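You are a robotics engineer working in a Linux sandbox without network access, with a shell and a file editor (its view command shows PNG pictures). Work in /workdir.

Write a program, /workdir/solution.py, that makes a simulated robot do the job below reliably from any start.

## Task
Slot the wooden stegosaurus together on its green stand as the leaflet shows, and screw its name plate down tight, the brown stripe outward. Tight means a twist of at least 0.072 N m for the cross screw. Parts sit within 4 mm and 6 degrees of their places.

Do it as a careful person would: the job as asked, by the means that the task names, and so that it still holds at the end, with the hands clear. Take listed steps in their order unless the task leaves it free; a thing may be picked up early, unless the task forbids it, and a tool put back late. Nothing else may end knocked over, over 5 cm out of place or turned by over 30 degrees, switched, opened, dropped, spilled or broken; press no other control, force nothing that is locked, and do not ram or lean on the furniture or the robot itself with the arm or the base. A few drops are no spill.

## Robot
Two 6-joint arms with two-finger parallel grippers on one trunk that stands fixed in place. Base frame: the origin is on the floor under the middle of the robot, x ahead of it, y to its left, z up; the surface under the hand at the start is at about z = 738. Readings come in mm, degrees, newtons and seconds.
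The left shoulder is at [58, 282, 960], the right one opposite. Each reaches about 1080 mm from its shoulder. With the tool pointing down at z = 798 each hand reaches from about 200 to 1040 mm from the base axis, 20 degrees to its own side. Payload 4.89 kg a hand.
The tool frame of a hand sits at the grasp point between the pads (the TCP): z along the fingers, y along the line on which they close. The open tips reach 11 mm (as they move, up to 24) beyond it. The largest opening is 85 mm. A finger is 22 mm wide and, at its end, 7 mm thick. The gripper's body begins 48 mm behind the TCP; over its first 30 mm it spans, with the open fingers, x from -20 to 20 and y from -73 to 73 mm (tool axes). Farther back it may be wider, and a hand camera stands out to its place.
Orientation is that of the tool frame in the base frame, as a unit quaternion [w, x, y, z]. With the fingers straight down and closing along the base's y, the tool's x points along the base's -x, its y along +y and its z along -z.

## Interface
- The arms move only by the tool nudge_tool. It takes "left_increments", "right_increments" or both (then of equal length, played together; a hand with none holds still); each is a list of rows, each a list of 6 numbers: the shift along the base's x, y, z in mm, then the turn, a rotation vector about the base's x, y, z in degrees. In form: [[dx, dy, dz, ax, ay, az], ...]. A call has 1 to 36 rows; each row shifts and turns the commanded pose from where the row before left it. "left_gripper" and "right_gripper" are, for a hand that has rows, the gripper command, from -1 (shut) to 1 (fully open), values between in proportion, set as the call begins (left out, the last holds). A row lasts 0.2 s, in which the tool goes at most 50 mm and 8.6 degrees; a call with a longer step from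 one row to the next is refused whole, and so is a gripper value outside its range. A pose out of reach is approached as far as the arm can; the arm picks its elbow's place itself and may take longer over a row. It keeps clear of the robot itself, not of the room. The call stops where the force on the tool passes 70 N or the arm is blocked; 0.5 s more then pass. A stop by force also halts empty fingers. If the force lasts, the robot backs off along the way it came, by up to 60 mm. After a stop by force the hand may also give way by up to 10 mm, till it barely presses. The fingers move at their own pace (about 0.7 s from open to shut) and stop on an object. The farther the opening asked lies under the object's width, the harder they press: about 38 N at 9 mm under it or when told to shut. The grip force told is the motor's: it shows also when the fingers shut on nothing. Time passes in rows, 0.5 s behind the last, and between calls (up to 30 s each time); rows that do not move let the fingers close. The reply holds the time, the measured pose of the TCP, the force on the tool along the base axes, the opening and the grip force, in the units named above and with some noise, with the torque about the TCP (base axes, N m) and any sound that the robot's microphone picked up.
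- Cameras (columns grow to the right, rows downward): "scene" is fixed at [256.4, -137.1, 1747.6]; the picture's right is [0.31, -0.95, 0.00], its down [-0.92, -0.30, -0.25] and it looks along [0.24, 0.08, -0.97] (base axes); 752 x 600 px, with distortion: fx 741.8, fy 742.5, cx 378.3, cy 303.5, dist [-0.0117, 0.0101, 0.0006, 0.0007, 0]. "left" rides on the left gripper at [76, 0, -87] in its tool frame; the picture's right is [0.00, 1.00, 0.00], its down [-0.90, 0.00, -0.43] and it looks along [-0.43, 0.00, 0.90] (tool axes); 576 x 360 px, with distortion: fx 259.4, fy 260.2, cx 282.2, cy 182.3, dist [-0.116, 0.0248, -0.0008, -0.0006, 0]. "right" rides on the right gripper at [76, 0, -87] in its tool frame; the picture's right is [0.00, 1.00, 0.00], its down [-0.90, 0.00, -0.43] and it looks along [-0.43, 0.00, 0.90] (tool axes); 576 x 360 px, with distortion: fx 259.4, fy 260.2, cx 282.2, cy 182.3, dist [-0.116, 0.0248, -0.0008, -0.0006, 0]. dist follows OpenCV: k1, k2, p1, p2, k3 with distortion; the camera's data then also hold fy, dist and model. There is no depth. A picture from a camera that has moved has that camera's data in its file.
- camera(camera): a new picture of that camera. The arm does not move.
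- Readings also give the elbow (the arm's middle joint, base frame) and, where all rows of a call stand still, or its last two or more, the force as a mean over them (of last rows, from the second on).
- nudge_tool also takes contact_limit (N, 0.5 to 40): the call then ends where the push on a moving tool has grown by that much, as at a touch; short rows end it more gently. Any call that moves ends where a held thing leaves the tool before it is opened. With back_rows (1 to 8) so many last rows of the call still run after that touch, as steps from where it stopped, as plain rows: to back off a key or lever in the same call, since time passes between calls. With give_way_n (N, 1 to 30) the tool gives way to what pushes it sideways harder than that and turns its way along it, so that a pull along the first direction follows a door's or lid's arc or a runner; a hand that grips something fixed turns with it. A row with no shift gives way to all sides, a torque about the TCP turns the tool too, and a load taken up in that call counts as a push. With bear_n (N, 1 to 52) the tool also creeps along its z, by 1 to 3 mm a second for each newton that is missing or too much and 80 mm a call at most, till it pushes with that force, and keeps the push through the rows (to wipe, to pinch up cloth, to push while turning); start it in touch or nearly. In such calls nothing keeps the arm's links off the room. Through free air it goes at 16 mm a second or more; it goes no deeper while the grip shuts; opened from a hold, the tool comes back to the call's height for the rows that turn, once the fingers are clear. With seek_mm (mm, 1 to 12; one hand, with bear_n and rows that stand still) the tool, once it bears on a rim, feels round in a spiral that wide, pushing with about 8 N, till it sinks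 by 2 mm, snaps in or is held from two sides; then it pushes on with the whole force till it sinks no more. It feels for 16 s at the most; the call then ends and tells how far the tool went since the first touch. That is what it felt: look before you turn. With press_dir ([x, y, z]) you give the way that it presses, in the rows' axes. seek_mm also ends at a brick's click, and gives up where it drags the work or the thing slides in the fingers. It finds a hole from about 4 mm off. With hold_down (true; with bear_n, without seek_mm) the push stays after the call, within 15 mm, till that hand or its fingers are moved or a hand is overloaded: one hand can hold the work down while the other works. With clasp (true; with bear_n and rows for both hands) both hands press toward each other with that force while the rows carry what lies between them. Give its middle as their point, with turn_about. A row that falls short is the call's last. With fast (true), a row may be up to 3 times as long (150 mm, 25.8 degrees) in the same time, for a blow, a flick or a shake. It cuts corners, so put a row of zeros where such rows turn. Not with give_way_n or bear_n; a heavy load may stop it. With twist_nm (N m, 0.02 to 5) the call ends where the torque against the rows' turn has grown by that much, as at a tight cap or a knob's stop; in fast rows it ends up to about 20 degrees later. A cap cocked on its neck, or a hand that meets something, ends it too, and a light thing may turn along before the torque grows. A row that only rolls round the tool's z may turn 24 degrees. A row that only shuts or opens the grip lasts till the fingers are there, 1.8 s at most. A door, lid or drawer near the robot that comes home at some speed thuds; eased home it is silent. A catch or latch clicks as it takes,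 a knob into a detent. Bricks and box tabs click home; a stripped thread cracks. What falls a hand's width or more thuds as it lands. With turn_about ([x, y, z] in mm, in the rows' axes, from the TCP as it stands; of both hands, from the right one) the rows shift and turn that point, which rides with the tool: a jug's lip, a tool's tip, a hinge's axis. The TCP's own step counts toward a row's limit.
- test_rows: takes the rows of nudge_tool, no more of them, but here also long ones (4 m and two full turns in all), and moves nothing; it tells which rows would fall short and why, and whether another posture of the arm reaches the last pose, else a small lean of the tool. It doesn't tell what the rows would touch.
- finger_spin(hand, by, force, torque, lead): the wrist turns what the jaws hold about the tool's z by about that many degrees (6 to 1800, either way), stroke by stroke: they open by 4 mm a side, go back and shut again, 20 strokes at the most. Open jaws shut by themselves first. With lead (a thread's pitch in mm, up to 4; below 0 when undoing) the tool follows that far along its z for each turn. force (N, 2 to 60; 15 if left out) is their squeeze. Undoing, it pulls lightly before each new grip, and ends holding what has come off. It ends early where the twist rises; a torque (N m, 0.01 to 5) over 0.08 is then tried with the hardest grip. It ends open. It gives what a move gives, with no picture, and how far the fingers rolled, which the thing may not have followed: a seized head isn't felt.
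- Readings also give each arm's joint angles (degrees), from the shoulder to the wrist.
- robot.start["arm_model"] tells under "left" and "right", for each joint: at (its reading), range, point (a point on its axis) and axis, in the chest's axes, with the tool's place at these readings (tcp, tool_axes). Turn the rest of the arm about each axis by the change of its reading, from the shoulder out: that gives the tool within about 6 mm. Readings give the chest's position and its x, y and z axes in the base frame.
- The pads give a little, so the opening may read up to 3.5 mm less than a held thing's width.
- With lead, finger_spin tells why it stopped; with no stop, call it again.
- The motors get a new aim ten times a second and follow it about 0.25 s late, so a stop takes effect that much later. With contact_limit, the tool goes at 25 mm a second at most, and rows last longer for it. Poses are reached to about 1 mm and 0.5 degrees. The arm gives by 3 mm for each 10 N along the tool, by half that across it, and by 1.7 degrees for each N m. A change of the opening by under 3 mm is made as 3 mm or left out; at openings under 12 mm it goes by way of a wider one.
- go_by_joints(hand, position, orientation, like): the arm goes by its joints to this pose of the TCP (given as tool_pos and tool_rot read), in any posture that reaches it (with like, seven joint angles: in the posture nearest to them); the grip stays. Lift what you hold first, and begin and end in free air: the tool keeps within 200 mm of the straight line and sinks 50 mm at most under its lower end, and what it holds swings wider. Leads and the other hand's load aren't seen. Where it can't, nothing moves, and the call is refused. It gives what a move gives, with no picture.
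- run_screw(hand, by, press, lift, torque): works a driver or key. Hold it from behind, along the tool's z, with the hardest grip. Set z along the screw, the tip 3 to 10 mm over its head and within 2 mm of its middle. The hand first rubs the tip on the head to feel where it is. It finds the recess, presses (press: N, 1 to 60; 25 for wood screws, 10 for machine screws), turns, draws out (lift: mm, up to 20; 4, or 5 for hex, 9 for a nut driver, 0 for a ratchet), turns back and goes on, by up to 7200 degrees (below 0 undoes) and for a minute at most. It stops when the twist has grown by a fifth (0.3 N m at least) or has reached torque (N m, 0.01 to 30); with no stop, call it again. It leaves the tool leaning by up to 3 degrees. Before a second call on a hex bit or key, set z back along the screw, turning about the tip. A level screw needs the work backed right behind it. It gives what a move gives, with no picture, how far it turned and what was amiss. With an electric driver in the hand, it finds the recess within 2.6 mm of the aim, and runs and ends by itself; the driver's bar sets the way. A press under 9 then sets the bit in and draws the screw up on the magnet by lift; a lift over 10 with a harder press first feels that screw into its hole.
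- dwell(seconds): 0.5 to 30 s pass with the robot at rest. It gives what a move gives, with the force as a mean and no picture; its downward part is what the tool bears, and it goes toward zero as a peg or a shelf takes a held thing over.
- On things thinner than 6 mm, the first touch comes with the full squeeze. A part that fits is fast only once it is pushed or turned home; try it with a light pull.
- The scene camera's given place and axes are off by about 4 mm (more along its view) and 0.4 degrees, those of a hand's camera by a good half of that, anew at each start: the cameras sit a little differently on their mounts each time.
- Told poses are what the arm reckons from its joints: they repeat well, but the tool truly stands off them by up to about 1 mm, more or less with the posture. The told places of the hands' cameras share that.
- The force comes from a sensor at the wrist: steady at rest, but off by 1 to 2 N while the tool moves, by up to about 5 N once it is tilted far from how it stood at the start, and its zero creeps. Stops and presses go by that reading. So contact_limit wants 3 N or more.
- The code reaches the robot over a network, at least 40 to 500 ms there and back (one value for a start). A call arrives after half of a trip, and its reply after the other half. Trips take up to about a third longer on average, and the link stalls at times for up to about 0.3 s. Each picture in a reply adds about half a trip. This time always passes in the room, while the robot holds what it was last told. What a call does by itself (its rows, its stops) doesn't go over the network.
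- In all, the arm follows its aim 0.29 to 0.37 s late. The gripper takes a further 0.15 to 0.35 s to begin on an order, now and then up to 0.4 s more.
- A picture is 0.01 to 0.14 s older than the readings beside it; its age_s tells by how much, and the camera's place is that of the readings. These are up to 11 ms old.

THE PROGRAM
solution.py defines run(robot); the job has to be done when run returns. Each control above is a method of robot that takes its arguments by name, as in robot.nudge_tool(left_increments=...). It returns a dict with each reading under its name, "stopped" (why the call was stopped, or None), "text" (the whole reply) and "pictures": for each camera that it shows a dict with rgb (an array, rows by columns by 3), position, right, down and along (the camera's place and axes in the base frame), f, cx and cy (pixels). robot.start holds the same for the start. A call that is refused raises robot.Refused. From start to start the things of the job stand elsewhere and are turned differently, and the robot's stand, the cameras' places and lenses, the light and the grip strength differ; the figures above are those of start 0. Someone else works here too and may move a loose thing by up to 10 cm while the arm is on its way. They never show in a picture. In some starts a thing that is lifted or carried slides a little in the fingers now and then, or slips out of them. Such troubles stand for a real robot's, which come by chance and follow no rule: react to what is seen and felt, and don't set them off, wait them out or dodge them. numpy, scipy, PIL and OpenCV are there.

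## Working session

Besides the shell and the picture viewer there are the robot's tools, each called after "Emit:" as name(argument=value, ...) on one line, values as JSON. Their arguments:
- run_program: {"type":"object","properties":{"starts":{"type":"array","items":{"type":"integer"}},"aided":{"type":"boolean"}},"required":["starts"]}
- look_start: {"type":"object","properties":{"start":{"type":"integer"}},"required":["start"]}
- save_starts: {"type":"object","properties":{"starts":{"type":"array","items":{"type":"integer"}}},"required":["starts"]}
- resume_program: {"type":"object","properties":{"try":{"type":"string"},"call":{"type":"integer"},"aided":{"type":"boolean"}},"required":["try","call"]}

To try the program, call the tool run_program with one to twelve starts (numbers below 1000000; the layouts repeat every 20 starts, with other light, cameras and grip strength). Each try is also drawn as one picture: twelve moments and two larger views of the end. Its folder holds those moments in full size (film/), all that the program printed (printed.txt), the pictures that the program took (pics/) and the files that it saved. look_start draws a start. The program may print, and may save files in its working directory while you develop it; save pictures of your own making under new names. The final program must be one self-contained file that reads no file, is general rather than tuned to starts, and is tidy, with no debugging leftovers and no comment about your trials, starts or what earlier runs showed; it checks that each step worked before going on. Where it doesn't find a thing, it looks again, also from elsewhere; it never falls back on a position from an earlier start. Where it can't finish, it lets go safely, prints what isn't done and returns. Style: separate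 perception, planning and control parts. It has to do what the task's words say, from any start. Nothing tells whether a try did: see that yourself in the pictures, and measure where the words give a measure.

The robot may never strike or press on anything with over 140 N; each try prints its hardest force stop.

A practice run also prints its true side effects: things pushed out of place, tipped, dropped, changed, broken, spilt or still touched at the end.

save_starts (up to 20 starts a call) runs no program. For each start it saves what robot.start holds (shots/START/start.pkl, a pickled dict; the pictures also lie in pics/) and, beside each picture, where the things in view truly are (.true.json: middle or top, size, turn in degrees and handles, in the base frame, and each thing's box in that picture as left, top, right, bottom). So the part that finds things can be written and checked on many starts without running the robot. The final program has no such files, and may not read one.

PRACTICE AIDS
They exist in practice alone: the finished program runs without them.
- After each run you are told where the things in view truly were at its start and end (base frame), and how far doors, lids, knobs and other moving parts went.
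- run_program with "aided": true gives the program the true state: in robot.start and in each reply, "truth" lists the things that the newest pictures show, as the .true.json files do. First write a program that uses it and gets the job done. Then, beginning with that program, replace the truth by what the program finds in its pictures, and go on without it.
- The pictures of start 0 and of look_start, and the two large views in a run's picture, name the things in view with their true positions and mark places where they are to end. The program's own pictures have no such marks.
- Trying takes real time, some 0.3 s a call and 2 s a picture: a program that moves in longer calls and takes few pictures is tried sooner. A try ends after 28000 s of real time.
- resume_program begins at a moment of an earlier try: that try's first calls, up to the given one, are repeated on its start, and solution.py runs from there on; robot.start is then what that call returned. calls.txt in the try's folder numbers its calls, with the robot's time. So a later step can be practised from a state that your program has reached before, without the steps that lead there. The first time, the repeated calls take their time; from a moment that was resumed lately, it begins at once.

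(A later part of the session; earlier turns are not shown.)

View /workdir/w/a.png

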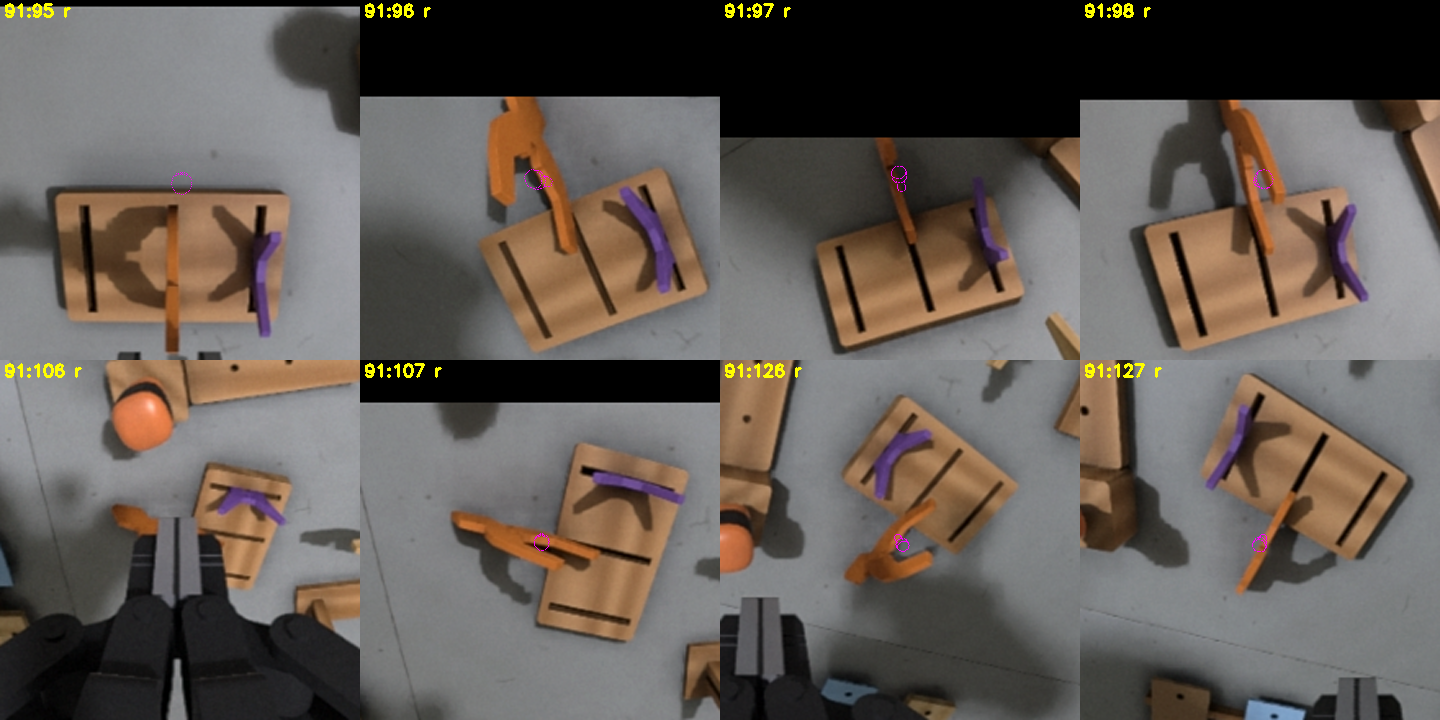

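```bash
cd /workdir/w; cat src/35_search.py
```

```text
# ======================================================================================
# Perception: finding things
# ======================================================================================

# Evidence from which a thing is taken to be where it was fitted, no other place is tried, and no wider fit.
LIKELY, SURE, CLEAR = 0.24, 0.38, 0.6
STRIPED = 0.15


class Chart:
    """A square of the table's plan, onto whose levels the pictures are laid."""

    CELL, COARSE = 3.0, 6

    def __init__(self, pictures, middle, span):
        self.pictures, self.count = pictures, int(2 * span / self.CELL / self.COARSE) * self.COARSE
        self.corner = np.asarray(middle, float)[:2] - span
        self._layers, self._levels = {}, {}

    def _layer(self, z):
        """For each picture, the pixel that shows each cell of the level, and that pixel's weight."""
        if z not in self._layers:
            ticks = (np.arange(0, self.count, self.COARSE) + (self.COARSE - 1) / 2) * self.CELL
            x, y = np.meshgrid(ticks + self.corner[0], ticks + self.corner[1])
            self._layers[z] = [np.float32(p.project(np.dstack([x, y, np.full_like(x, z)]))) for p in self.pictures]
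        maps = [cv2.resize(coarse, (self.count, self.count)) for coarse in self._layers[z]]
        return [(pixels, sample(picture.open_view, pixels)) for picture, pixels in zip(self.pictures, maps)]

    def level(self, colour, z):
        """For each cell of the level, the share of the pictures that have the colour there."""
        z = 4 * round(z / 4)
        if (colour, z) not in self._levels:
            self._levels = {key: level for key, level in self._levels.items() if key[0] == colour}
            layer = self._layer(z)
            votes = sum(sample(p.tint(colour), pixels) * weight for p, (pixels, weight) in zip(self.pictures, layer))
            self._levels[colour, z] = votes / (sum(weight for _, weight in layer) + 0.7)
        return self._levels[colour, z]

    def fill(self, shape, pose):
        """The share of the shape at this pose that has its colour."""
        points = apply(pose, shape.faces[::max(1, len(shape.faces) // 40)])
        cells = np.clip(np.int32(np.round((points[:, :2] - self.corner) / self.CELL)), 0, self.count - 1)
        return np.mean([self.level(shape.colour, z)[row, column] for (column, row), z in zip(cells, points[:, 2])])

    def _match(self, colour, points, weights):
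        total = np.zeros((self.count, self.count), np.float32)
        for (x, y, z), weight in zip(points, weights):
            dx, dy = (int(np.clip(round(v / self.CELL), 1 - self.count, self.count - 1)) for v in (x, y))
            here = np.s_[max(-dy, 0):self.count - max(dy, 0), max(-dx, 0):self.count - max(dx, 0)]
            there = np.s_[max(dy, 0):self.count + min(dy, 0), max(dx, 0):self.count + min(dx, 0)]
            total[here] += np.float32(weight) * self.level(colour, z)[there]
        return total

    def guesses(self, shape, rest, count):
        """The poses, turned and shifted from the resting one, at which the shape best fills a patch of its colour."""
        random = np.random.default_rng(0)
        halo = shape.points + 7 * unit(shape.left + shape.right)
        halo = halo[cdist(halo, shape.cloud).min(1) > 6]
        inside = np.vstack([shape.faces, shape.points - unit(shape.left + shape.right)])
        if not shape.tinted.all():
            inside = shape.points[shape.tinted]
        lowest = apply(rest, shape.points)[:, 2].min()
        inside, halo = (random.permutation(p[p[:, 2] < lowest + 105])[:70] for p in (apply(rest, inside), apply(rest, halo)))
        weights = np.r_[np.full(len(inside), 1 / len(inside)), np.full(len(halo), -0.8 / len(halo))]
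        peaks = []
        for yaw in np.arange(0, 360, 6 if shape.radius > 60 else 15):
            score = self._match(shape.colour, apply(turn(z=yaw), np.vstack([inside, halo])), weights)
            for _ in range(count):
                _, best, _, cell = cv2.minMaxLoc(score)
                peaks.append((best, shift(*(self.corner + self.CELL * np.array(cell))) @ turn(z=yaw) @ rest))
                cv2.circle(score, cell, 6, -1, -1)
        chosen = []
        for score, pose in sorted(peaks, key=lambda peak: -peak[0])[:40 * count]:
            if len(chosen) < count and score > 0.05 and not any(is_near(pose, other, 16, 28) for other in chosen):
                chosen.append(pose)
        return chosen


def best_pictures(body, pictures, others, count):
    """The pictures that show the most of the body, and largest."""
    cloud = body.cloud[::max(1, len(body.shape.cloud) // 60)]
    others = [other for other in others if other is not body]
    worth = np.array([picture.shows(cloud, others).mean() / norm(picture.eye - body.middle) for picture in pictures])
    return [pictures[i] for i in np.argsort(-worth)[:count] if worth[i] > 0]


def prominence(screw, pictures, others):
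    """About 2 where a lying screw stands out from its surround as rough and grey; well below 1 at other things."""
    def blurred(plan, width):
        return cv2.GaussianBlur(plan, (0, 0), 2 * width)

    x, y = np.meshgrid(*[np.arange(-24, 24, 0.5)] * 2)
    points = apply(shift(*screw.middle) @ turn(z=bearing(screw.pose[:3, 2])), np.dstack([x, y, 0 * x]))
    inside, ring = (np.abs(x) < 8) & (np.abs(y) < np.where(x > 3, 4.5, 2.5)), np.abs(np.hypot(x / 16, y / 13) - 1.15) < 0.15
    ratios = []
    for picture in pictures:
        open_ring = picture.shows(points[ring], others)
        if open_ring.mean() > 0.3 and picture.shows(points[inside], others).mean() > 0.7:
            rgb = sample(picture.rgb, picture.project(points))
            grey, coloured = np.log(rgb.mean(2) + 20), np.ptp(blurred(rgb, 1), axis=2) / (rgb.max(2) + 15)
            dy, dx = np.gradient(blurred(grey, 0.7))
            xx, yy, xy = blurred(dx * dx, 2), blurred(dy * dy, 2), blurred(dx * dy, 2)
            corners = np.sqrt(np.maximum(2 * (xx + yy) - np.hypot(2 * (xx - yy), 4 * xy), 0))
            detail = blurred(np.abs(blurred(grey, 0.7) - blurred(grey, 2.5)), 1)
            rough = np.prod([plan[inside].mean() / (np.percentile(plan[ring][open_ring], 70) + 0.02) for plan in (corners, detail)])
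            ratios.append(np.sqrt(rough) * ramp(coloured[inside].mean() - 0.7 * np.percentile(coloured[ring][open_ring], 30), 0.16, 0.08))
    return float(np.median(ratios)) / 1.5 if ratios else 0.0


def evidence(body, pictures, others):
    """From 0 to about 0.7: how well the pictures bear out the body's edges and its colour."""
    shape, score = body.shape, agreement(body, pictures, others)
    if shape is SHAPES["screw"] and body.pose[2, 2] < 0.3:
        return score * min(2.0, prominence(body, pictures, [other for other in others if other is not body]))
    if not shape.colour or not score or (body.name == "name plate" and stripe_contrast(body, pictures, others) > 2 * STRIPED):
        return score
    skin = shape.faces if shape.tinted.all() else shape.points[shape.tinted]
    points, within = (apply(body.pose, p) for p in (skin, np.clip(skin, shape.box.low + 1.5, shape.box.high - 1.5)))
    tints = [sample(p.tint(shape.colour), p.project(within)[None])[0, p.shows(points, {body, *others})] for p in pictures]
    return score * float(ramp(np.concatenate(tints + [[0]]).mean(), 0.08, 0.4))


def likeliest(name, guesses, pictures, others, spread=(3, 3, 0.5, 0, 0, 4)):
    """The body that is fitted from the guess that the pictures bear out best, and how well they do."""
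    best, most = None, 0.0
    for pose in guesses:
        body = Body(name, shape_of(name), pose)
        views = best_pictures(body, pictures, others, 5)
        level = inverse(pose) @ shift(*body.middle)
        Fit([body], views, [Freedom([body], spread, level)], others).search().refine()
        score = evidence(body, views, others)
        if score > most and is_possible(body, others):
            best, most = body, score
    return best, most


def is_possible(body, others):
    """Whether the body has room of its own and, if it is the leaflet, faces the robot from beyond the rest."""
    if body.name == "leaflet":
        return body.pose[0, 1] > 0.5 and all(apply(inverse(body.pose), other.middle)[1] < 0 for other in others)
    return not any(overlap(body, other) for other in others)


def overlap(body, other):
    """Whether most of the body lies inside the other one."""
    if norm(body.middle - other.middle) > other.shape.radius:
        return False
    points = apply(inverse(other.pose), body.cloud)
    return np.mean(np.min([block.distance(points) for block in other.shape.blocks], axis=0) < 1.5) > 0.8


def distinct(shape, poses):
    """The poses without those at which the shape fills much the same space as at an earlier one."""
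    kept = []
    for pose in poses:
        cloud = apply(pose, shape.cloud[::7])
        if all(cdist(cloud, apply(other, shape.cloud)).min(1).max() > 7 for other in kept):
            kept.append(pose)
    return kept


def stripe_contrast(plate, pictures, others):
    """How much darker the plate is where its stripe should be than along its other long edge."""
    lines = [apply(plate.pose, [(x, y, PLATE_HEIGHT) for x in range(-44, 45, 4)]) for y in (-STRIPE_Y, STRIPE_Y)]
    ratios = [[0.0]]
    for picture in pictures:
        stripe, plain = (sample(picture.rgb, picture.project(line)[None])[0, :, 1] + 1 for line in lines)
        ratios.append(np.log(plain / stripe)[picture.shows(lines[0], others) & picture.shows(lines[1], others)])
    return float(np.median(np.concatenate(ratios)))


def is_filled(name, plate, pictures):
    """Whether the pictures show the plate's hole for this screw, and not as a dark dot in a bright ring."""
    along = SEATS[name].pose[0, 3]
    lines = [apply(plate.pose, [(x, y, PLATE_HEIGHT) for x, y in circle(diameter, along)]) for diameter in (8.6, 2.4)]
    contrasts = []
    for picture in (picture for picture in pictures if picture.shows(lines[0]).all()):
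        ring, core = (sample(picture.rgb, picture.project(line)[None])[0, :, 0] + 5 for line in lines)
        contrasts.append(np.log(np.percentile(ring, 15) / core.mean()))
    return bool(contrasts) and np.median(contrasts) < 0.4


def right_way_round(plate, pictures, others):
    """The plate's pose with its stripe where the pictures show it; with none in sight it lies face down."""
    contrast = stripe_contrast(plate, best_pictures(plate, pictures, others, 4), others)
    if abs(contrast) < STRIPED:
        return plate.pose @ shift(z=PLATE_HEIGHT) @ turn(x=180)
    return plate.pose if contrast > 0 else plate.pose @ turn(z=180)


def green_patches(pictures, level):
    """The middles of the green patches that may be the stand, the likeliest first."""
    patches = []
    for picture in pictures:
        for outline in cv2.findContours(np.uint8(picture.tint("green") > 0.5), cv2.RETR_EXTERNAL, cv2.CHAIN_APPROX_NONE)[0]:
            plan = picture.on_level(outline[:, 0], level)
            share = cv2.contourArea(np.float32(plan[:, :2])) / (STAND_LENGTH * STAND_WIDTH)
            if len(outline) > 40 and 0.15 < share < 1.5 and 200 < plan[:, 0].mean() < 1100:
                patches.append((abs(share - 1), plan.mean(0)))
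    return [middle for _, middle in sorted(patches, key=lambda patch: patch[0])]


def weighted_median(values, weights):
    order = np.argsort(values, axis=0)
    running = np.cumsum(np.take_along_axis(weights, order, 0), axis=0)
    middle = np.take_along_axis(order, np.argmax(running >= running[-1] / 2, axis=0)[None], 0)
    return np.take_along_axis(values, middle, 0)[0]


def table_marks(pictures, points, bodies):
    """For a grid of points on the table: how rough, how unlike its surround, how coloured and how often seen each is."""
    layers, views = [], []
    for picture in pictures:
        rgb = cv2.GaussianBlur(picture.rgb, (0, 0), 0.6)
        grey = rgb.mean(2)
        window = 2 * int(np.clip(16 * picture.focal[0] / (picture.eye[2] - points[0, 0, 2]), 8, 40)) + 1
        ground = np.float32(cv2.medianBlur(np.uint8(np.clip(grey, 0, 255)), window))
        rough = np.sqrt(np.maximum(cv2.cornerMinEigenVal(np.log(grey + 20), window // 8 * 2 + 1), 0)) * window
        unlike = np.abs(grey - ground) / (ground + 1) * (ground > 35)
        coloured = np.ptp(cv2.GaussianBlur(rgb, (0, 0), 1), axis=2) / (rgb.max(2) + 15)
        view = picture.open_view.copy()
        for body in bodies:
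            for block in body.shape.blocks:
                picture.blank(view, apply(body.pose, block.skin(8)))
        pixels = picture.project(points)
        layers.append(sample(np.dstack([rough, unlike, coloured]), pixels))
        views.append(sample(cv2.erode(view, np.ones((7, 7), np.uint8)), pixels) > 0.99)
    weights = [np.float32(view / norm(points - picture.eye) ** 3) for view, picture in zip(views, pictures)]
    rows = [weighted_median(np.array(values), np.dstack([shares] * 3)) for values, shares in zip(zip(*layers), zip(*weights))]
    return [*cv2.split(np.array(rows)), np.float32(sum(views))]


def glints(pictures, middle, span, bodies, thorough):
    """The places of small, rough, colourless things on the bare table, the clearest first."""
    cell = 1.5
    ticks = np.arange(-span, span, cell)
    points = np.dstack([*np.meshgrid(ticks, ticks), np.zeros((len(ticks),) * 2)]) + middle
    rough, unlike, coloured, seen = table_marks(pictures, points, bodies)

    def around(plan, blur, radius=0, percentile=50):
        plan = cv2.GaussianBlur(plan, (0, 0), blur / cell)
        steps = {tuple(np.int32(np.round(heading(angle)[:2] * radius / cell))) for angle in range(0, 360, 20)}
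        return np.percentile([np.roll(plan, step, (0, 1)) for step in steps], percentile, axis=0)

    score = np.maximum(np.minimum(around(rough, 2.5), 4.5) - around(rough * (seen > 0), 1.5, 17, 80), 0)
    score *= np.minimum(around(unlike, 3), 0.3) / (1 + 3 * around(unlike * (seen > 0), 1, 14, 80))
    score *= ramp(np.maximum(around(coloured, 2), around(coloured * (seen > 0), 1, 14, 80)), 0.2, 0.1)
    views, margin = (2, 5) if thorough else (3, 13)
    return peaks(score * (cv2.erode(seen, cv2.getStructuringElement(cv2.MORPH_ELLIPSE, (margin, margin))) >= views), points, 0.15)


def peaks(score, points, least):
    """The points of a grid at which a score has its highest peaks."""
    places = []
    while len(places) < 12 and score.max() > least:
        column, row = cv2.minMaxLoc(score)[3]
        places.append(points[row, column])
        cv2.circle(score, (column, row), 9, 0, -1)
    return places


def blots(pictures, body, bodies):
    """The places of small grey things on the broad tops of a coloured body."""
    places = []
    for block in (block for block in body.shape.blocks if (block.high - block.low)[:2].min() > 30):
        x, y = np.meshgrid(*[np.arange(low + 3, high - 3, 1.5) for low, high in zip(block.low[:2], block.high[:2])])
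        points = apply(body.pose @ block.pose, np.dstack([x, y, np.full_like(x, block.high[2] + LYING_HEIGHT)]))
        votes, seen = np.zeros(x.shape), np.full(x.shape, 0.5)
        for picture in pictures:
            shown = picture.shows(points.reshape(-1, 3), bodies).reshape(x.shape)
            if shown.sum() > 100:
                rgb = sample(picture.rgb, picture.project(points))
                grey, coloured = rgb.mean(2), np.ptp(rgb, axis=2) / (rgb.max(2) + 15)
                votes += shown * ramp(coloured / (np.median(coloured[shown]) + 0.01), 0.7, 0.4) * ramp(grey / (np.median(grey[shown]) + 1), 0.25, 0.5)
                seen += shown
        score = np.float32(votes / seen)
        places += peaks(cv2.GaussianBlur(score, (0, 0), 1.5) - cv2.GaussianBlur(score, (0, 0), 6), points, 0.25)
    return places


def lying_screw(place, yaw):
    """The pose of a screw that lies on the table with its middle at this place and its tip that way."""
    return shift(*place) @ turn(z=yaw) @ turn(y=-78) @ shift(z=-SCREW_LENGTH / 2)


def resting_poses(name, level, fallen):
    """The poses, but for place and yaw, in which a thing is set out on the table, or lies on a level after a fall."""
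    if not fallen:
        heights = {"stand": STAND_HEIGHT, "backbone": REST_FLOOR, "screwdriver": DRIVER_FLOOR, "name plate": PLATE_SHELF}
        return [shift(z=level + heights.get(name, RACK_FLOOR * (name in RACKED)))]
    turns = {"backbone": [turn(x=90), turn(x=-90)], "head": [turn(x=angle) for angle in (0, 90, -90, 180)] + [turn(y=90)],
             "screwdriver": [turn(y=80)], "name plate": [turn()]}.get(name, [turn(y=90)])
    return [shift(z=level - apply(pose, shape_of(name).points)[:, 2].min()) @ pose for pose in turns]


def hints(name, world):
    """Where a thing is likely to be, given its seat and the holders and the held things that are known."""
    def slots(rack):
        return RACK_PITCH * (np.arange(len(RACKS[rack])) - (len(RACKS[rack]) - 1) / 2)

    offsets = {}
    if name in RACKS:
        offsets = {part: [shift(x, 0, -RACK_FLOOR) for x in slots(name)] for part in RACKS[name]}
    elif name in RACKED:
        offsets = {rack: [shift(x, 0, RACK_FLOOR) for x in slots(rack)] for rack in RACKS}
    elif name == "backbone rest":
        offsets = {"backbone": [shift(z=-REST_FLOOR)]}
    elif name == "fittings stand":
        offsets = {"screwdriver": [turn(z=yaw) @ shift(-DRIVER_X, 0, -DRIVER_FLOOR) for yaw in range(0, 360, 8)]}
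    elif name == "name plate":
        offsets = {"fittings stand": [shift(PLATE_X, 0, PLATE_SHELF) @ turn(z=yaw) for yaw in (0, 180)]}
    if name in SEATS and SEATS[name].is_ready(world):
        offsets[SEATS[name].base] = [raised(SEATS[name].pose, share * SEATS[name].bite) for share in (0, 0.5, 1)]
    return [world.bodies[other].pose @ offset for other in offsets if other in world.bodies for offset in offsets[other]]


def find(name, chart, world, fallen=False):
    """The body of that name, if the chart's pictures show it."""
    shape, others = shape_of(name), world.besides(*world.group(world.bodies[name]) if name in world.bodies else ())
    guesses = sorted(hints(name, world), key=lambda pose: -chart.fill(shape, pose))
    best, most = likeliest(name, distinct(shape, guesses[:16])[:6], chart.pictures, others)
    flat, aslant = (3, 3, 0.5, 0, 0, 4), (3, 3, 4, 7, 7, 5)
    falls = [(world.table + height, True, spread) for spread in (flat, aslant) for height in (0, STAND_HEIGHT)]
    for level, lying, spread in [(world.table, False, flat)] + falls * fallen:
        for rest in resting_poses(name, level, lying):
            if most < SURE:
                body, score = likeliest(name, distinct(shape, chart.guesses(shape, rest, 8))[:5], chart.pictures, others, spread)
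                best, most = (body, score) if score > most else (best, most)
    if name == "screwdriver" and best:
        best, most = likeliest(name, [best.pose @ turn(z=yaw) for yaw in range(0, 180, 15)], chart.pictures, others)
    note("find", name, most, best and best.pose) #DEV
    if most < LIKELY:
        return None
    if name == "name plate":
        best.pose = right_way_round(best, chart.pictures, others)
    return best


def find_stand(picture, near, table):
    """The stand in a picture from a camera that isn't calibrated yet, over a table of uncertain height."""
    guesses = Chart([picture], near, 300).guesses(SHAPES["stand"], shift(z=table + STAND_HEIGHT), 4)
    stand, _ = likeliest("stand", guesses, [picture], [], (4, 4, 12, 0, 0, 3))
    if stand:
        stand, score = likeliest("stand", [stand.pose, stand.pose @ turn(z=180)], [picture], [], (3, 3, 6, 0, 0, 2))
        note("stand", score, stand.pose) #DEV
        if score > LIKELY:
            return stand
    return None


def calibrate(stand, pictures, height_spread):
    """Fits the stand and the mount of the camera that took the pictures; gives the mount's correction, or None."""
    mount = Freedom(pictures, (2, 2, 3, 0.3, 0.3, 0.3), separately=True)
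    fit = Fit([stand], pictures, [Freedom([stand], (3, 3, height_spread, 0, 0, 2)), mount]).search().refine((4, 3, 2, 1.5, 1))
    turned = Body("stand", stand.shape, stand.pose @ turn(z=180))
    if agreement(turned, pictures) > agreement(stand, pictures):
        stand.pose = turned.pose
    fit.refine((1, 0.8, 0.8))
    note("calibrated", stand.pose, inverse(pictures[0].told) @ pictures[0].pose, np.array([agreement(stand, [p]) for p in pictures])) #DEV
    if min(agreement(stand, [picture]) for picture in pictures) < LIKELY:
        return None
    return inverse(pictures[0].told) @ pictures[0].pose


def finger_offset(hand, pictures):
    """How far the open fingers stand aside from their told place, as the hand's own pictures have it."""
    offsets = []
    for picture in map(copy.copy, pictures):
        told, picture.screens = picture.told @ inverse(hand.mount), []
        tips = Body("tips", finger_tips(FULL_OPENING), told)
        Fit([tips], [picture], [Freedom([tips], (1, 1, 1, 0, 0, 0))]).search().refine()
        offsets.append((inverse(told) @ tips.pose)[1, 3])
    return shift(y=np.median(offsets))


def refit(body, pictures, world):
    """Fits a body anew near where it was, first along with what it sits in, and gives the evidence for it."""
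    others, level = world.besides(), inverse(body.pose) @ shift(*body.middle)
    sway = 90 / body.shape.radius
    together = Freedom(dict.fromkeys([body, *world.group(body.root)]), (1.5, 1.5, 0.3, 0, 0, sway), level)
    Fit(list(dict.fromkeys([body, body.root])), pictures, [together], others).search().refine()
    Fit([body], pictures, [Freedom([body], (0.7, 0.7, 0.3, 0.5, 0.5, sway / 3), level)], others).refine()
    return evidence(body, pictures, others)


def find_screw(name, place, pictures, others):
    """The screw that lies, or stands on its head, at about this place, if close pictures show one."""
    screw, score = None, 0.0
    for aside in [0, *(5 * heading(angle) for angle in range(0, 360, 60))]:
        if score < CLEAR + 0.1:
            guesses = [lying_screw(place + aside, yaw) for yaw in range(0, 360, 30)]
            guesses.append(raised(shift(*place + aside) @ turn(x=180), SCREW_LENGTH - LYING_HEIGHT))
            screw, score = max((screw, score), likeliest(name, guesses, pictures, others, (2, 2, 0.3, 0, 0, 10)), key=lambda fit: fit[1])
    note("screw", place, score, screw and screw.pose) #DEV
    return screw if score > SURE else None


def fit_hold(hand, pictures, world):
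    """Finds how far the load has slid and turned between the pads, and gives the freedom that it has left there."""
    load, others, gripped = hand.load, world.besides(), hand.pose @ hand.gripped
    pads = inverse(hand.gripped) @ shift(z=finger_reach(hand.opening) - 6)
    cant, trials = 3 if load.name.startswith("screw") else 0, []
    for scale in (0.5, 1.5, 4) if load.shape.colour else (0.5,):
        load.pose = gripped
        slide = Freedom([load], (2 * scale, 0.35, 2 * scale, cant * scale, 4 * scale, 0), pads)
        Fit([load], pictures, [slide], others).search().search().refine()
        trials.append((evidence(load, pictures, others) - 0.015 * scale, load.pose))
        if trials[-1][0] > CLEAR:
            break
    load.pose = max(trials, key=lambda trial: trial[0])[1]
    if not is_near(load.pose, gripped, 2.5, 3):
        hand.gripped = inverse(hand.pose) @ load.pose
    return Freedom([load], (1, 0.3, 1, 0.5 + cant, 2, 0.5), pads)


def fit_root(root, own, watching, world):
    """Fits a body that stands on the table, as a hand's own pictures have it; gives the freedoms left."""
    pictures, group, others = own + watching, world.group(root), world.besides()
    height = resting_poses(root.name, world.table, False)[0][2, 3]
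    world.move(root, frame([*root.pose[:2, 3], height], UP, root.pose[:3, 1]))
    for scale in (1, 2.5):
        Fit([root], pictures, [Freedom(group, scale * np.array([2, 2, 0.3, 0, 0, 1]))], others).search().refine((1.5,))
        if evidence(root, pictures, others) > SURE:
            break
    freedoms = [Freedom(group, (1.5, 1.5, 1, 0.2, 0.2, 0.7))] + [Freedom([p], (1, 1, 1, 0.3, 0.3, 0.3)) for p in watching]
    Fit([root], pictures, freedoms, others).refine((2, 1.2))
    return freedoms


def fit_play(part, pictures, world):
    """Fits a part within the play that it has in its seat, be it home or not, and gives that freedom."""
    seat, group, others = SEATS[part.name], world.group(part), world.besides()
    play, home = Freedom(group, seat.play, shift(z=seat.joint)), seat.nearest(world, part)
    starts = [home, part.pose] + [raised(home, height) for height in np.arange(3, seat.bite + 1, 3)]
    if part.name == "backbone":
        starts += [home @ about((side * SLOT_X, 0, seat.joint), turn(y=side * angle)) for angle in (1.5, 3, 5) for side in (1, -1)]
    trials = []
    for pose in starts:
        world.move(part, pose)
        Fit([part], pictures, [play], others).search().refine((1.2,))
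        trials.append((evidence(part, pictures, others) - 0.025 * bool(trials), part.pose))
        if trials[-1][0] > CLEAR:
            break
    world.move(part, max(trials, key=lambda trial: trial[0])[1])
    return play


def sight_in(hand, own, watching, root, loose, world):
    """Fits what the hand holds, the body that it is bound for and some loose parts on that, all in one."""
    freedoms = fit_root(root, own, watching, world)
    freedoms.append(fit_hold(hand, own + watching, world))
    freedoms += [fit_play(part, own + watching, world) for part in loose]
    Fit([hand.load, root, *loose], own + watching, freedoms, world.besides()).refine((1.2, 0.8, 0.7))
    note("  sighted", inverse(hand.pose @ hand.hold) @ hand.load.pose, np.array([evidence(b, [p], world.besides()) for b in (hand.load, root, *loose) for p in own + watching]), *[inverse(SEATS[b.name].nearest(world, b)) @ b.pose for b in loose]) #DEV
    hand.hold = inverse(hand.pose) @ hand.load.pose


def follow_sway(backbone, before, after, world):
    """Moves the backbone as two pictures from one place show it to have swayed or sunk under a push."""
    group, start, fitted = world.group(backbone), backbone.pose, []
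    if SEATS["backbone"].height(world, backbone) > 2:
        fit_play(backbone, [after], world)
        return
    for picture in (before, after):
        for _ in range(2):
            Fit([backbone], [picture], [Freedom(group, (1.6, 0.6, 0, 0, 0, 0))], world.besides()).search().refine()
        fitted.append(backbone.pose)
    world.move(backbone, start @ inverse(fitted[0]) @ fitted[1])
    note("  swayed", inverse(start) @ fitted[0], inverse(start) @ backbone.pose) #DEV


def sight_offer(giver, own, taking, world):
    """Fits what a hand offers, along with its finger tips, as the picture of the hand that is to take it has them."""
    load, tips = giver.load, Body("tips", finger_tips(giver.opening), giver.pose)
    taking.screens = [(block, margin) for block, margin in taking.screens if block.distance(tips.cloud).min() > margin]
    slide = fit_hold(giver, [own], world)
    stand_off = Freedom([tips, load, own], (1, 1, 1, 0.3, 0.3, 0.3))
    Fit([tips, load], [taking], [stand_off], world.besides()).search().refine((1.5,))
    Fit([tips, load], [own, taking], [slide, stand_off], world.besides()).refine()
    note("  offered", inverse(giver.pose) @ tips.pose, inverse(tips.pose @ giver.hold) @ load.pose, np.array([evidence(b, [p], world.besides()) for b, p in ((load, own), (load, taking), (tips, taking))])) #DEV
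```

```bash
cd /workdir/w; cat src/47_plan.py
```

```text
class Grip:
    """A way to hold a part: the tool's pose in the part's frame.

    A low one has the tips just short of what bears the part; in a rough one the part turns as it likes.
    """

    def __init__(self, tool, width, cost=0.0, low=False, rough=False):
        self.tool, self.width, self.cost, self.low, self.rough = tool, width, cost, low, rough
        self.opening = float(round(width + (5 if width == SCREW_HEAD else 13)))
        self.tried_by = []

    def holds_at(self, width):
        return width > 1.5 and abs(width - self.width) < (9 if self.rough else 4)


def pinches(spot, approach, closing, width, cost=0.0, rolls=(0,), beyond=8.0, low=False):
    """Grips whose tips reach so far beyond a spot, rolled about it, with the camera on either side."""
    closing, grips = np.array(closing, float), []
    for roll, side in itertools.product(sorted({*rolls, *np.negative(rolls)}), (1, -1)):
        way = turn(*closing * roll)[:3, :3] @ approach
        tool = frame(spot + way * (beyond - finger_reach(width)), way, side * closing)
        grips.append(Grip(tool, width, cost + abs(roll) / 15, low))
    return grips


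@functools.cache
def grips_of(name):
    x, y, _ = np.eye(3)
    shape, rolls, grips = shape_of(name), (0, 12, 24, 36, 46), []
    top = shape.box.high[2]
    if name == "backbone":
        for along in (14, -16, 46, -46, 80):
            spot = (along, 0, np.interp(along, list(BACK_LINE), list(BACK_LINE.values())) - 15)
            grips += pinches(spot, -UP, y, BOARD, abs(along - 14) / 25, rolls)
        for side, (along, height, width) in itertools.product((y, -y), ((16, 56.6, 45.5), (60, 53, 41))):
            grips += pinches((along, 0, height), side, UP, width, 2 + along / 50, beyond=1.8, low=True)
    elif name in RACKED:
        if name == "tail spikes":
            spots = [(0, 0, 31), (0, 16, 33), (0, -16, 33), (0, 19, 38), (0, -19, 38)]
        else:
            spots = [(0, 0, top - depth) for depth in ((14,) if name.endswith("legs") else (13, 10, 7))]
        for spot in spots:
            grips += pinches(spot, -UP, x, BOARD, norm(np.subtract(spot, spots[0])) / 6, rolls)
        width = 2 * shape.points[shape.points[:, 2] < 9, 1].max()
        for side in (x, -x):
            grips += pinches((0, 0, 4), side, y, width, 2, beyond=1.8, low=True)
    elif name == "head":
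        for way in (-UP, UP, x, -x):
            grips += pinches((4, 0, 13), way, y, 22, 0, rolls[:4])
        for way in (-UP, y, -y):
            grips += pinches((0, 0, 8), way, x, 46, 3, rolls[:3], beyond=4)
    elif name == "name plate":
        for way, along in itertools.product((-UP, UP), (0, 30, -30)):
            grips += pinches((along, 0, PLATE_HEIGHT / 2), way, y, 22, abs(along) / 10, beyond=2.2, low=True)
            grips += pinches((along, 0, PLATE_HEIGHT / 2) - 6.5 * way, way, y, 22, 3 + abs(along) / 10, (45,), beyond=0)
    elif name == "screwdriver":
        for closing in (x, y):
            grips += pinches((0, 0, 70), -UP, closing, 33)
            for way in (np.cross(closing, UP), np.cross(UP, closing)):
                grips += pinches((0, 0, 44), way, closing, 26.5, 3, beyond=7)
    else:
        lying = inverse(lying_screw([0, 0, 0], 0))
        for yaw in (0, 180):
            grips.append(Grip(lying @ pointing_down([11.5, 0, finger_reach(SHANK) - 2.5], yaw), SHANK, yaw / 120, low=True))
        slants = ((0, 0, 2.5), (6, 0, 2.5), (-6, 0, 2.5), (-5, 22, 0.3), (5, -22, 0.3), (-9.2, 42, 2), (9.2, -42, 2))
        for yaw, (offset, roll, beyond) in itertools.product(range(0, 360, 30), slants):
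            tool = pointing_down([-3, 0, 0], yaw, roll) @ shift(offset, 0, beyond - finger_reach(12))
            grips.append(Grip(lying @ tool, 12.0, 2 + abs(heading(yaw)[1]) + abs(offset) / 6 + abs(roll) / 20, True, True))
        for grip in pinches((0, 0, SHANK_LENGTH - 3.5), UP, y, SHANK, rolls=(46,), beyond=0):
            grips.append(Grip(grip.tool @ shift(-FINGER_WIDTH / 2 * np.sign(grip.tool[2, 0])), SHANK, grip.cost))
        grips += pinches((0, 0, SHANK_LENGTH), -UP, y, SCREW_HEAD, beyond=0.9)
    return sorted(grips, key=lambda grip: grip.cost)


@dataclasses.dataclass
class Seat:
    """Where a part belongs: on which body, and at what pose on it, which it may take with any of the turns.

    The part meets its fit depth above that pose, and has to come straight down from rise above it, past its mates.
    Once there it has some play along and about its axes, at the height of its joint.
    """

    base: str
    pose: np.ndarray
    depth: float
    rise: float
    play: tuple
    joint: float = 0.0
    turns: tuple = (0, 180)
    mates: tuple = ()

    @property
    def bite(self):
        """The height from which the part is fast in every direction: crossed notches are so only half way in."""
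        return min(self.depth, NOTCH_DEPTH)

    def goals(self, world):
        return [world.bodies[self.base].pose @ self.pose @ turn(z=yaw) for yaw in self.turns]

    def nearest(self, world, part):
        goal = min(self.goals(world), key=lambda pose: gap(pose, part.pose)[1])
        return frame(goal[:3, 3], goal[:3, 2], part.pose[:3, 1]) if self.turns == ANY_WAY else goal

    def is_ready(self, world):
        base = world.bodies.get(self.base)
        return bool(base) and (base.name not in SEATS or base.root.name == "stand")

    def has_entered(self, world, part):
        miss = inverse(self.nearest(world, part)) @ part.pose
        x, y, z = apply(miss, self.joint * UP) - self.joint * UP
        return np.hypot(x, y) < 5 and -7 < z < self.depth + 1 and miss[2, 2] > 0.98 and miss[0, 0] > 0.98

    def height(self, world, part):
        """How far the part stands above its place, at the worse of its joints."""
        joints = np.array([(x, 0, self.joint) for x in ((-SLOT_X, SLOT_X) if part.name == "backbone" else (0,))])
        return float((apply(inverse(self.nearest(world, part)) @ part.pose, joints) - joints)[:, 2].max())


def screw_seat(along):
    """A screw's seat is where it comes to its thread."""
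    depth = SHANK_LENGTH - THREAD_DEPTH
    return Seat("stand", shift(along, HOLE_Y, PLATE_HEIGHT - depth), depth, 24, (0.4, 0.4, 2, 2, 2, 0), 3, ANY_WAY, ("name plate",))


def leg_seat(along):
    return Seat("stand", shift(along, SLOT_Y, -SLOT_DEPTH), SLOT_DEPTH, SLOT_DEPTH + 16, (0.3, 0.4, 0.6, 0.3, 1.5, 0.3), 6)


def rib_seat(name, along):
    points = SHAPES[name].points
    joint = points[np.abs(points[:, 1]) < 2, 2].min()
    pose = shift(along, 0, BACK_LINE[along] - NOTCH_DEPTH - joint)
    return Seat("backbone", pose, 2 * NOTCH_DEPTH, joint + 26, (1, 1, 1, 2, 2, 2.5), joint, mates=("backbone",))


ANY_WAY, TOW, TAIL_START = tuple(range(0, 360, 45)), 40.0, 7.5
SEATS = {
    "name plate": Seat("stand", shift(0, HOLE_Y), 0, 45, (1, 1, 0.2, 0, 0, 1), turns=(0,)),
    "screw 1": screw_seat(-HOLE_X),
    "screw 2": screw_seat(HOLE_X),
    "screwdriver": Seat("fittings stand", shift(DRIVER_X, 0, DRIVER_FLOOR), 32, 48, (1, 1, 1, 2, 2, 10), 15, ANY_WAY),
    "short legs": leg_seat(-SLOT_X),
    "tall legs": leg_seat(SLOT_X),
    "backbone": Seat("stand", shift(0, SLOT_Y, 32.4), 2 * NOTCH_DEPTH, 40, (1.6, 0.4, 0.7, 1.5, 0.4, 0.3), 36, (0,),
                     ("short legs", "tall legs")),
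    "red rib": rib_seat("red rib", -32),
    "orange rib": rib_seat("orange rib", 0),
    "yellow rib": rib_seat("yellow rib", 32),
    "blue rib": rib_seat("blue rib", 96),
    "tail spikes": rib_seat("tail spikes", 130),
    "head": Seat("backbone", shift(NECK_X - SOCKET_X, 0, NECK_TOP - SOCKET_DEPTH), SOCKET_DEPTH, SOCKET_DEPTH + 16,
                 (1, 1, 1, 2, 2, 2), 6, (0,), ("backbone",)),
}

# What is held down while a part is forced, if not the stand. A push on the overhanging ones levers the backbone up.
OVERHANGING = {"blue rib": ("orange rib", "red rib"), "tail spikes": ("orange rib", "red rib"), "head": ("orange rib", "yellow rib")}
ANCHORS = {**dict.fromkeys(("red rib", "orange rib", "yellow rib"), ("backbone", "stand")), **OVERHANGING}


def rightful_pose(world, name):
    """Where a part belongs on the stand, with none of the joints' play taken up."""
    if name not in SEATS:
        return world.bodies[name].pose
    seat = SEATS[name]
    return rightful_pose(world, seat.base) @ inverse(world.bodies[seat.base].pose) @ seat.nearest(world, world.bodies[name])


def access_cost(room, grip, pose, rise):
    """What it costs to have the open hand at a grip on a part at this pose, and to go straight up from there."""
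    tool = pose @ grip.tool
    if tool[2, 2] > -0.66 or (grip.low and not grip.rough and tool[2, 2] > -0.9):
        return np.inf
    corners = apply(tool, [(side * FINGER_WIDTH / 2, 0, finger_reach(grip.width)) for side in (1, -1)])
    if corners[:, 2].min() < room.world.table - 1.5:
        return np.inf
    least = np.inf
    for height in (2, rise / 3, rise):
        least = min(least, room.clearance(raised(tool, height), grip.opening, loaded=False))
        if least < 0.8:
            return np.inf
    joints = room.hand.chain.solve(raised(tool, rise))
    strain = ramp(joints[2], 70, 0) + ramp(abs(joints[5]), 140, 170) + 3 * ramp(-room.hand.outward * tool[1, 3], 220, 450)
    return 0.4 * max(0.0, 6 - least) + abs(joints[5]) / 200 + strain


class Stage:
    """One hand's share in carrying a part: with this grip, it takes the part to that pose."""

    def __init__(self, hand, grip, pose):
        self.hand, self.grip, self.pose = hand, grip, pose


class Carry:
    """Plans how a part gets from where it is to one of some goals: in one hand, or from hand to hand."""

    LIFT, STAND_OFF = 40.0, 40.0

    def __init__(self, world, part, goals, rise):
        self.world, self.part, self.goals, self.rise = world, part, goals, rise
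        self.rooms = {hand: Room(world, hand, without=[part], alone=True) for hand in world.hands}
        self.options = [(hand, grip) for grip in grips_of(part.name) for hand in world.hands]
        held = [(hand, Grip(inverse(hand.hold), hand.width)) for hand in world.hands if hand.load is part]
        self.firsts = held or self.options
        self.taking, self.putting = functools.cache(self._taking), functools.cache(self._putting)

    def _taking(self, hand, grip):
        if hand.load is self.part:
            return 0.0
        doubt = 0.5 * grip.tried_by.count(hand) ** 2 + 0.2 * sum(other.tried_by.count(hand) for other in grips_of(self.part.name)) ** 2
        return access_cost(self.rooms[hand], grip, self.part.pose, self.LIFT) + doubt

    def _putting(self, hand, grip):
        short = TAIL_START * (self.part.name == "tail spikes")
        costs = [access_cost(self.rooms[hand], grip, raised(goal, short), self.rise) for goal in self.goals]
        goal = self.goals[int(np.argmin(costs))]
        crosses = hand.outward * (goal[1, 3] - self.world.bodies["stand"].pose[1, 3]) < 0
        return min(costs) + 4 * (crosses and self.part.name in OVERHANGING), goal

    def plan(self):
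        return self.direct() or self.passed_on()

    def direct(self):
        best, least = None, np.inf
        for hand, grip in self.firsts:
            if grip.cost < least and grip.cost + self.taking(hand, grip) < least:
                cost, goal = self.putting(hand, grip)
                cost += grip.cost + self.taking(hand, grip)
                best, least = ([Stage(hand, grip, goal)], cost) if cost < least else (best, least)
        return best

    def passed_on(self):
        takers = [(hand, grip) for hand, grip in self.firsts if not grip.rough and self.taking(hand, grip) < np.inf]
        pairs = [(a[1].cost + b[1].cost + self.taking(*a) + self.putting(*b)[0], *a, *b)
                 for a in takers for b in self.options if a[0] is not b[0] and self.putting(*b)[0] < np.inf]
        for _, giver, first, taker, second in sorted(pairs, key=lambda pair: pair[0])[:60]:
            meeting = self._meeting(giver, first, taker, second) if self._fit_together(first, second) else None
            if meeting is not None:
                return [Stage(giver, first, meeting), Stage(taker, second, self.putting(taker, second)[1])]
        return None

    @staticmethod
    def _fit_together(first, second):
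        """Whether both hands can be on the part at once."""
        if not 60 < angle_between(first.tool[:3, 2], second.tool[:3, 2]) < 140:
            return False
        skin = np.vstack([block.skin(5) for block in hand_blocks(first.opening)])
        points = apply(inverse(second.tool) @ first.tool, skin)
        return all(block.distance(points).min() > 1.1 for block in hand_blocks(second.opening))

    def _meeting(self, giver, first, taker, second):
        """A pose of the part, low over the table if it may be, at which both hands lean in to it from their sides."""
        a, b = first.tool[:3, 2], second.tool[:3, 2]
        in_part = frame((first.tool[:3, 3] + second.tool[:3, 3]) / 2, a + b, giver.outward * (b - a))
        x, y, _ = self.world.bodies["stand"].middle
        for back, height, share, pitch in itertools.product((0, 100, 220), (130, 190, 260), (0.7, 0), (0, 25)):
            pose = pointing_down([max(x - back, 430), share * y, self.world.table + height], 0, pitch) @ inverse(in_part)
            tools = {giver: pose @ first.tool, taker: pose @ second.tool}
            if all(self.rooms[hand].clearance(tools[hand] @ shift(z=-off), grip.opening, loaded=False) > Room.MARGIN + 6
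                   for hand, grip in ((giver, first), (taker, second)) for off in (0, self.STAND_OFF)):
                links = [np.vstack(hand.limbs(hand.chain.solve(tool))) for hand, tool in tools.items()]
                cloud = apply(pose, self.part.shape.cloud[::5])
                free = min(cdist(cloud, self.rooms[giver].balls[:, :3]).min(), cloud[:, 2].min() - self.world.table)
                if cdist(*links).min() > 2 * Hand.LINK_RADIUS + 40 and free > 35:
                    return pose
        return None


def free_spots(world, part, room_needed):
    """Places on the table, amid the things that are known on it, with that much room round them; the handiest first."""
    others = [body for body in world.besides(part) if body.name != "leaflet"]
    hull = cv2.convexHull(np.float32(np.vstack([body.cloud for body in others])[:, :2]))
    clouds = np.vstack([body.cloud for body in world.besides(part)])
    spots = apply(world.bench, [(x, y, 0) for x in range(-300, 301, 20) for y in range(-400, 401, 20)])
    spots = spots[[cv2.pointPolygonTest(hull, (float(x), float(y)), True) > 10 for x, y, _ in spots]]
    room = cdist(spots[:, :2], clouds[:, :2]).min(1)
    costs = norm(spots[:, :2] - (520, 0)) - 3 * np.minimum(room, room_needed + 40)
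    chosen = []
    for i in np.argsort(costs):
        if room[i] > room_needed and all(norm(spots[i] - other) > 60 for other in chosen):
            chosen.append(spots[i])
    return chosen


def stopover(world, part, goals, rise):
    """The stage that sets a part down, as it lies but for its yaw, where it can be taken on from; or None."""
    lying = shift(*-part.middle[:2], -part.cloud[:, 2].min()) @ part.pose
    poses = (shift(*spot) @ turn(z=yaw) @ lying for spot in free_spots(world, part, part.shape.radius + 15)[:5] for yaw in ANY_WAY)
    handy = (pose for pose in poses if Carry(world, Body(part.name, part.shape, pose), goals, rise).plan())
    goals_between = list(itertools.islice(handy, 14))
    plan = goals_between and Carry(world, part, goals_between, Carry.LIFT).direct()
    return plan[0] if plan else None


def towing(world, holder):
    """The stage that draws the backbone's rest a little nearer by one of its posts, or None."""
    x = np.eye(3)[0]
    grips = [grip for along, height in ((SLOT_X, 46), (-SLOT_X, 30)) for across in (14, -14)
             for grip in pinches((along, across, height), -UP, x, 12, rolls=(46,), beyond=3)]
    best, least = None, np.inf
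    for hand in world.hands:
        room = Room(world, hand, without=[holder], alone=True)
        goal = shift(*TOW * unit((hand.chain.points[0] - holder.middle) * (1, 1, 0))) @ holder.pose
        for grip in grips:
            cost = grip.cost + access_cost(room, grip, holder.pose, 10) + access_cost(room, grip, goal, 10)
            best, least = (Stage(hand, grip, goal), cost) if cost < least else (best, least)
    return best


def pressing_spots(world, part):
    """The places at which a part can be pushed down, on whatever is topmost there; the better ones first."""
    places = {"stand": [(0, -15), (0, 45), (0, HOLE_Y), *itertools.product((-62, 62), (-40,)), *itertools.product((-86, 86), (-15, 46))],
              "backbone": [(x, 0) for x in (0, -32, 32, 50, -50, 62, -62)], "head": [(SOCKET_X, 0)]}.get(part.name, [(0, 0)])
    cloud = apply(inverse(part.pose), np.vstack([body.cloud for body in world.group(part.root)]))
    return [apply(part.pose, (*place, cloud[norm(cloud[:, :2] - place) < 8, 2].max())) for place in places]


def finger_on(spot, pose):
    """The pose, shifted so that the lowest edge of the shut fingers is at the spot."""
    edge = np.r_[np.clip(-5 * pose[2, :2], -1, 1) * (10, 6), finger_reach(0)]
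    return shift(*spot - apply(pose, edge)) @ pose


def pressing_ways(room, part):
    """Straight ways of the shut hand, each from free air to just over a place at which it can push the part down."""
    if part.name == "tail spikes":
        between = [frame(apply(part.pose, (43 + finger_reach(0)) * UP), -UP, side * part.pose[:3, 0]) for side in (1, -1)]
        yield from ((raised(pose, 50), pose) for pose in between if room.is_free(raised(pose, 50), pose, 3))
    slants = [(0, 0), (12, 0), *itertools.product((24, 40, 54, 66), (0, 40, -40, 80, -80, 130, -130))]
    for spot, (lean, swing) in itertools.product(pressing_spots(room.world, part), slants):
        away = bearing(spot - room.world.other(room.hand).pose[:3, 3]) + swing
        tilt = turn(*lean * heading(away + 90))
        poses = [finger_on(spot + 10 * UP, tilt @ pointing_down(spot, away + yaw)) for yaw in range(0, 360, 90 if lean else 30)]
        for pose in sorted(poses, key=lambda pose: gap(pose, room.hand.pose)[1]):
            if room.clearance(pose) > 6:
                for entry in (raised(pose, 25), raised(pose @ shift(z=-60), 10), raised(pose @ shift(z=-130), 10)):
                    if room.clearance(entry) > Room.MARGIN + 4 and room.is_free(entry, pose, 6):
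                        yield entry, pose
```

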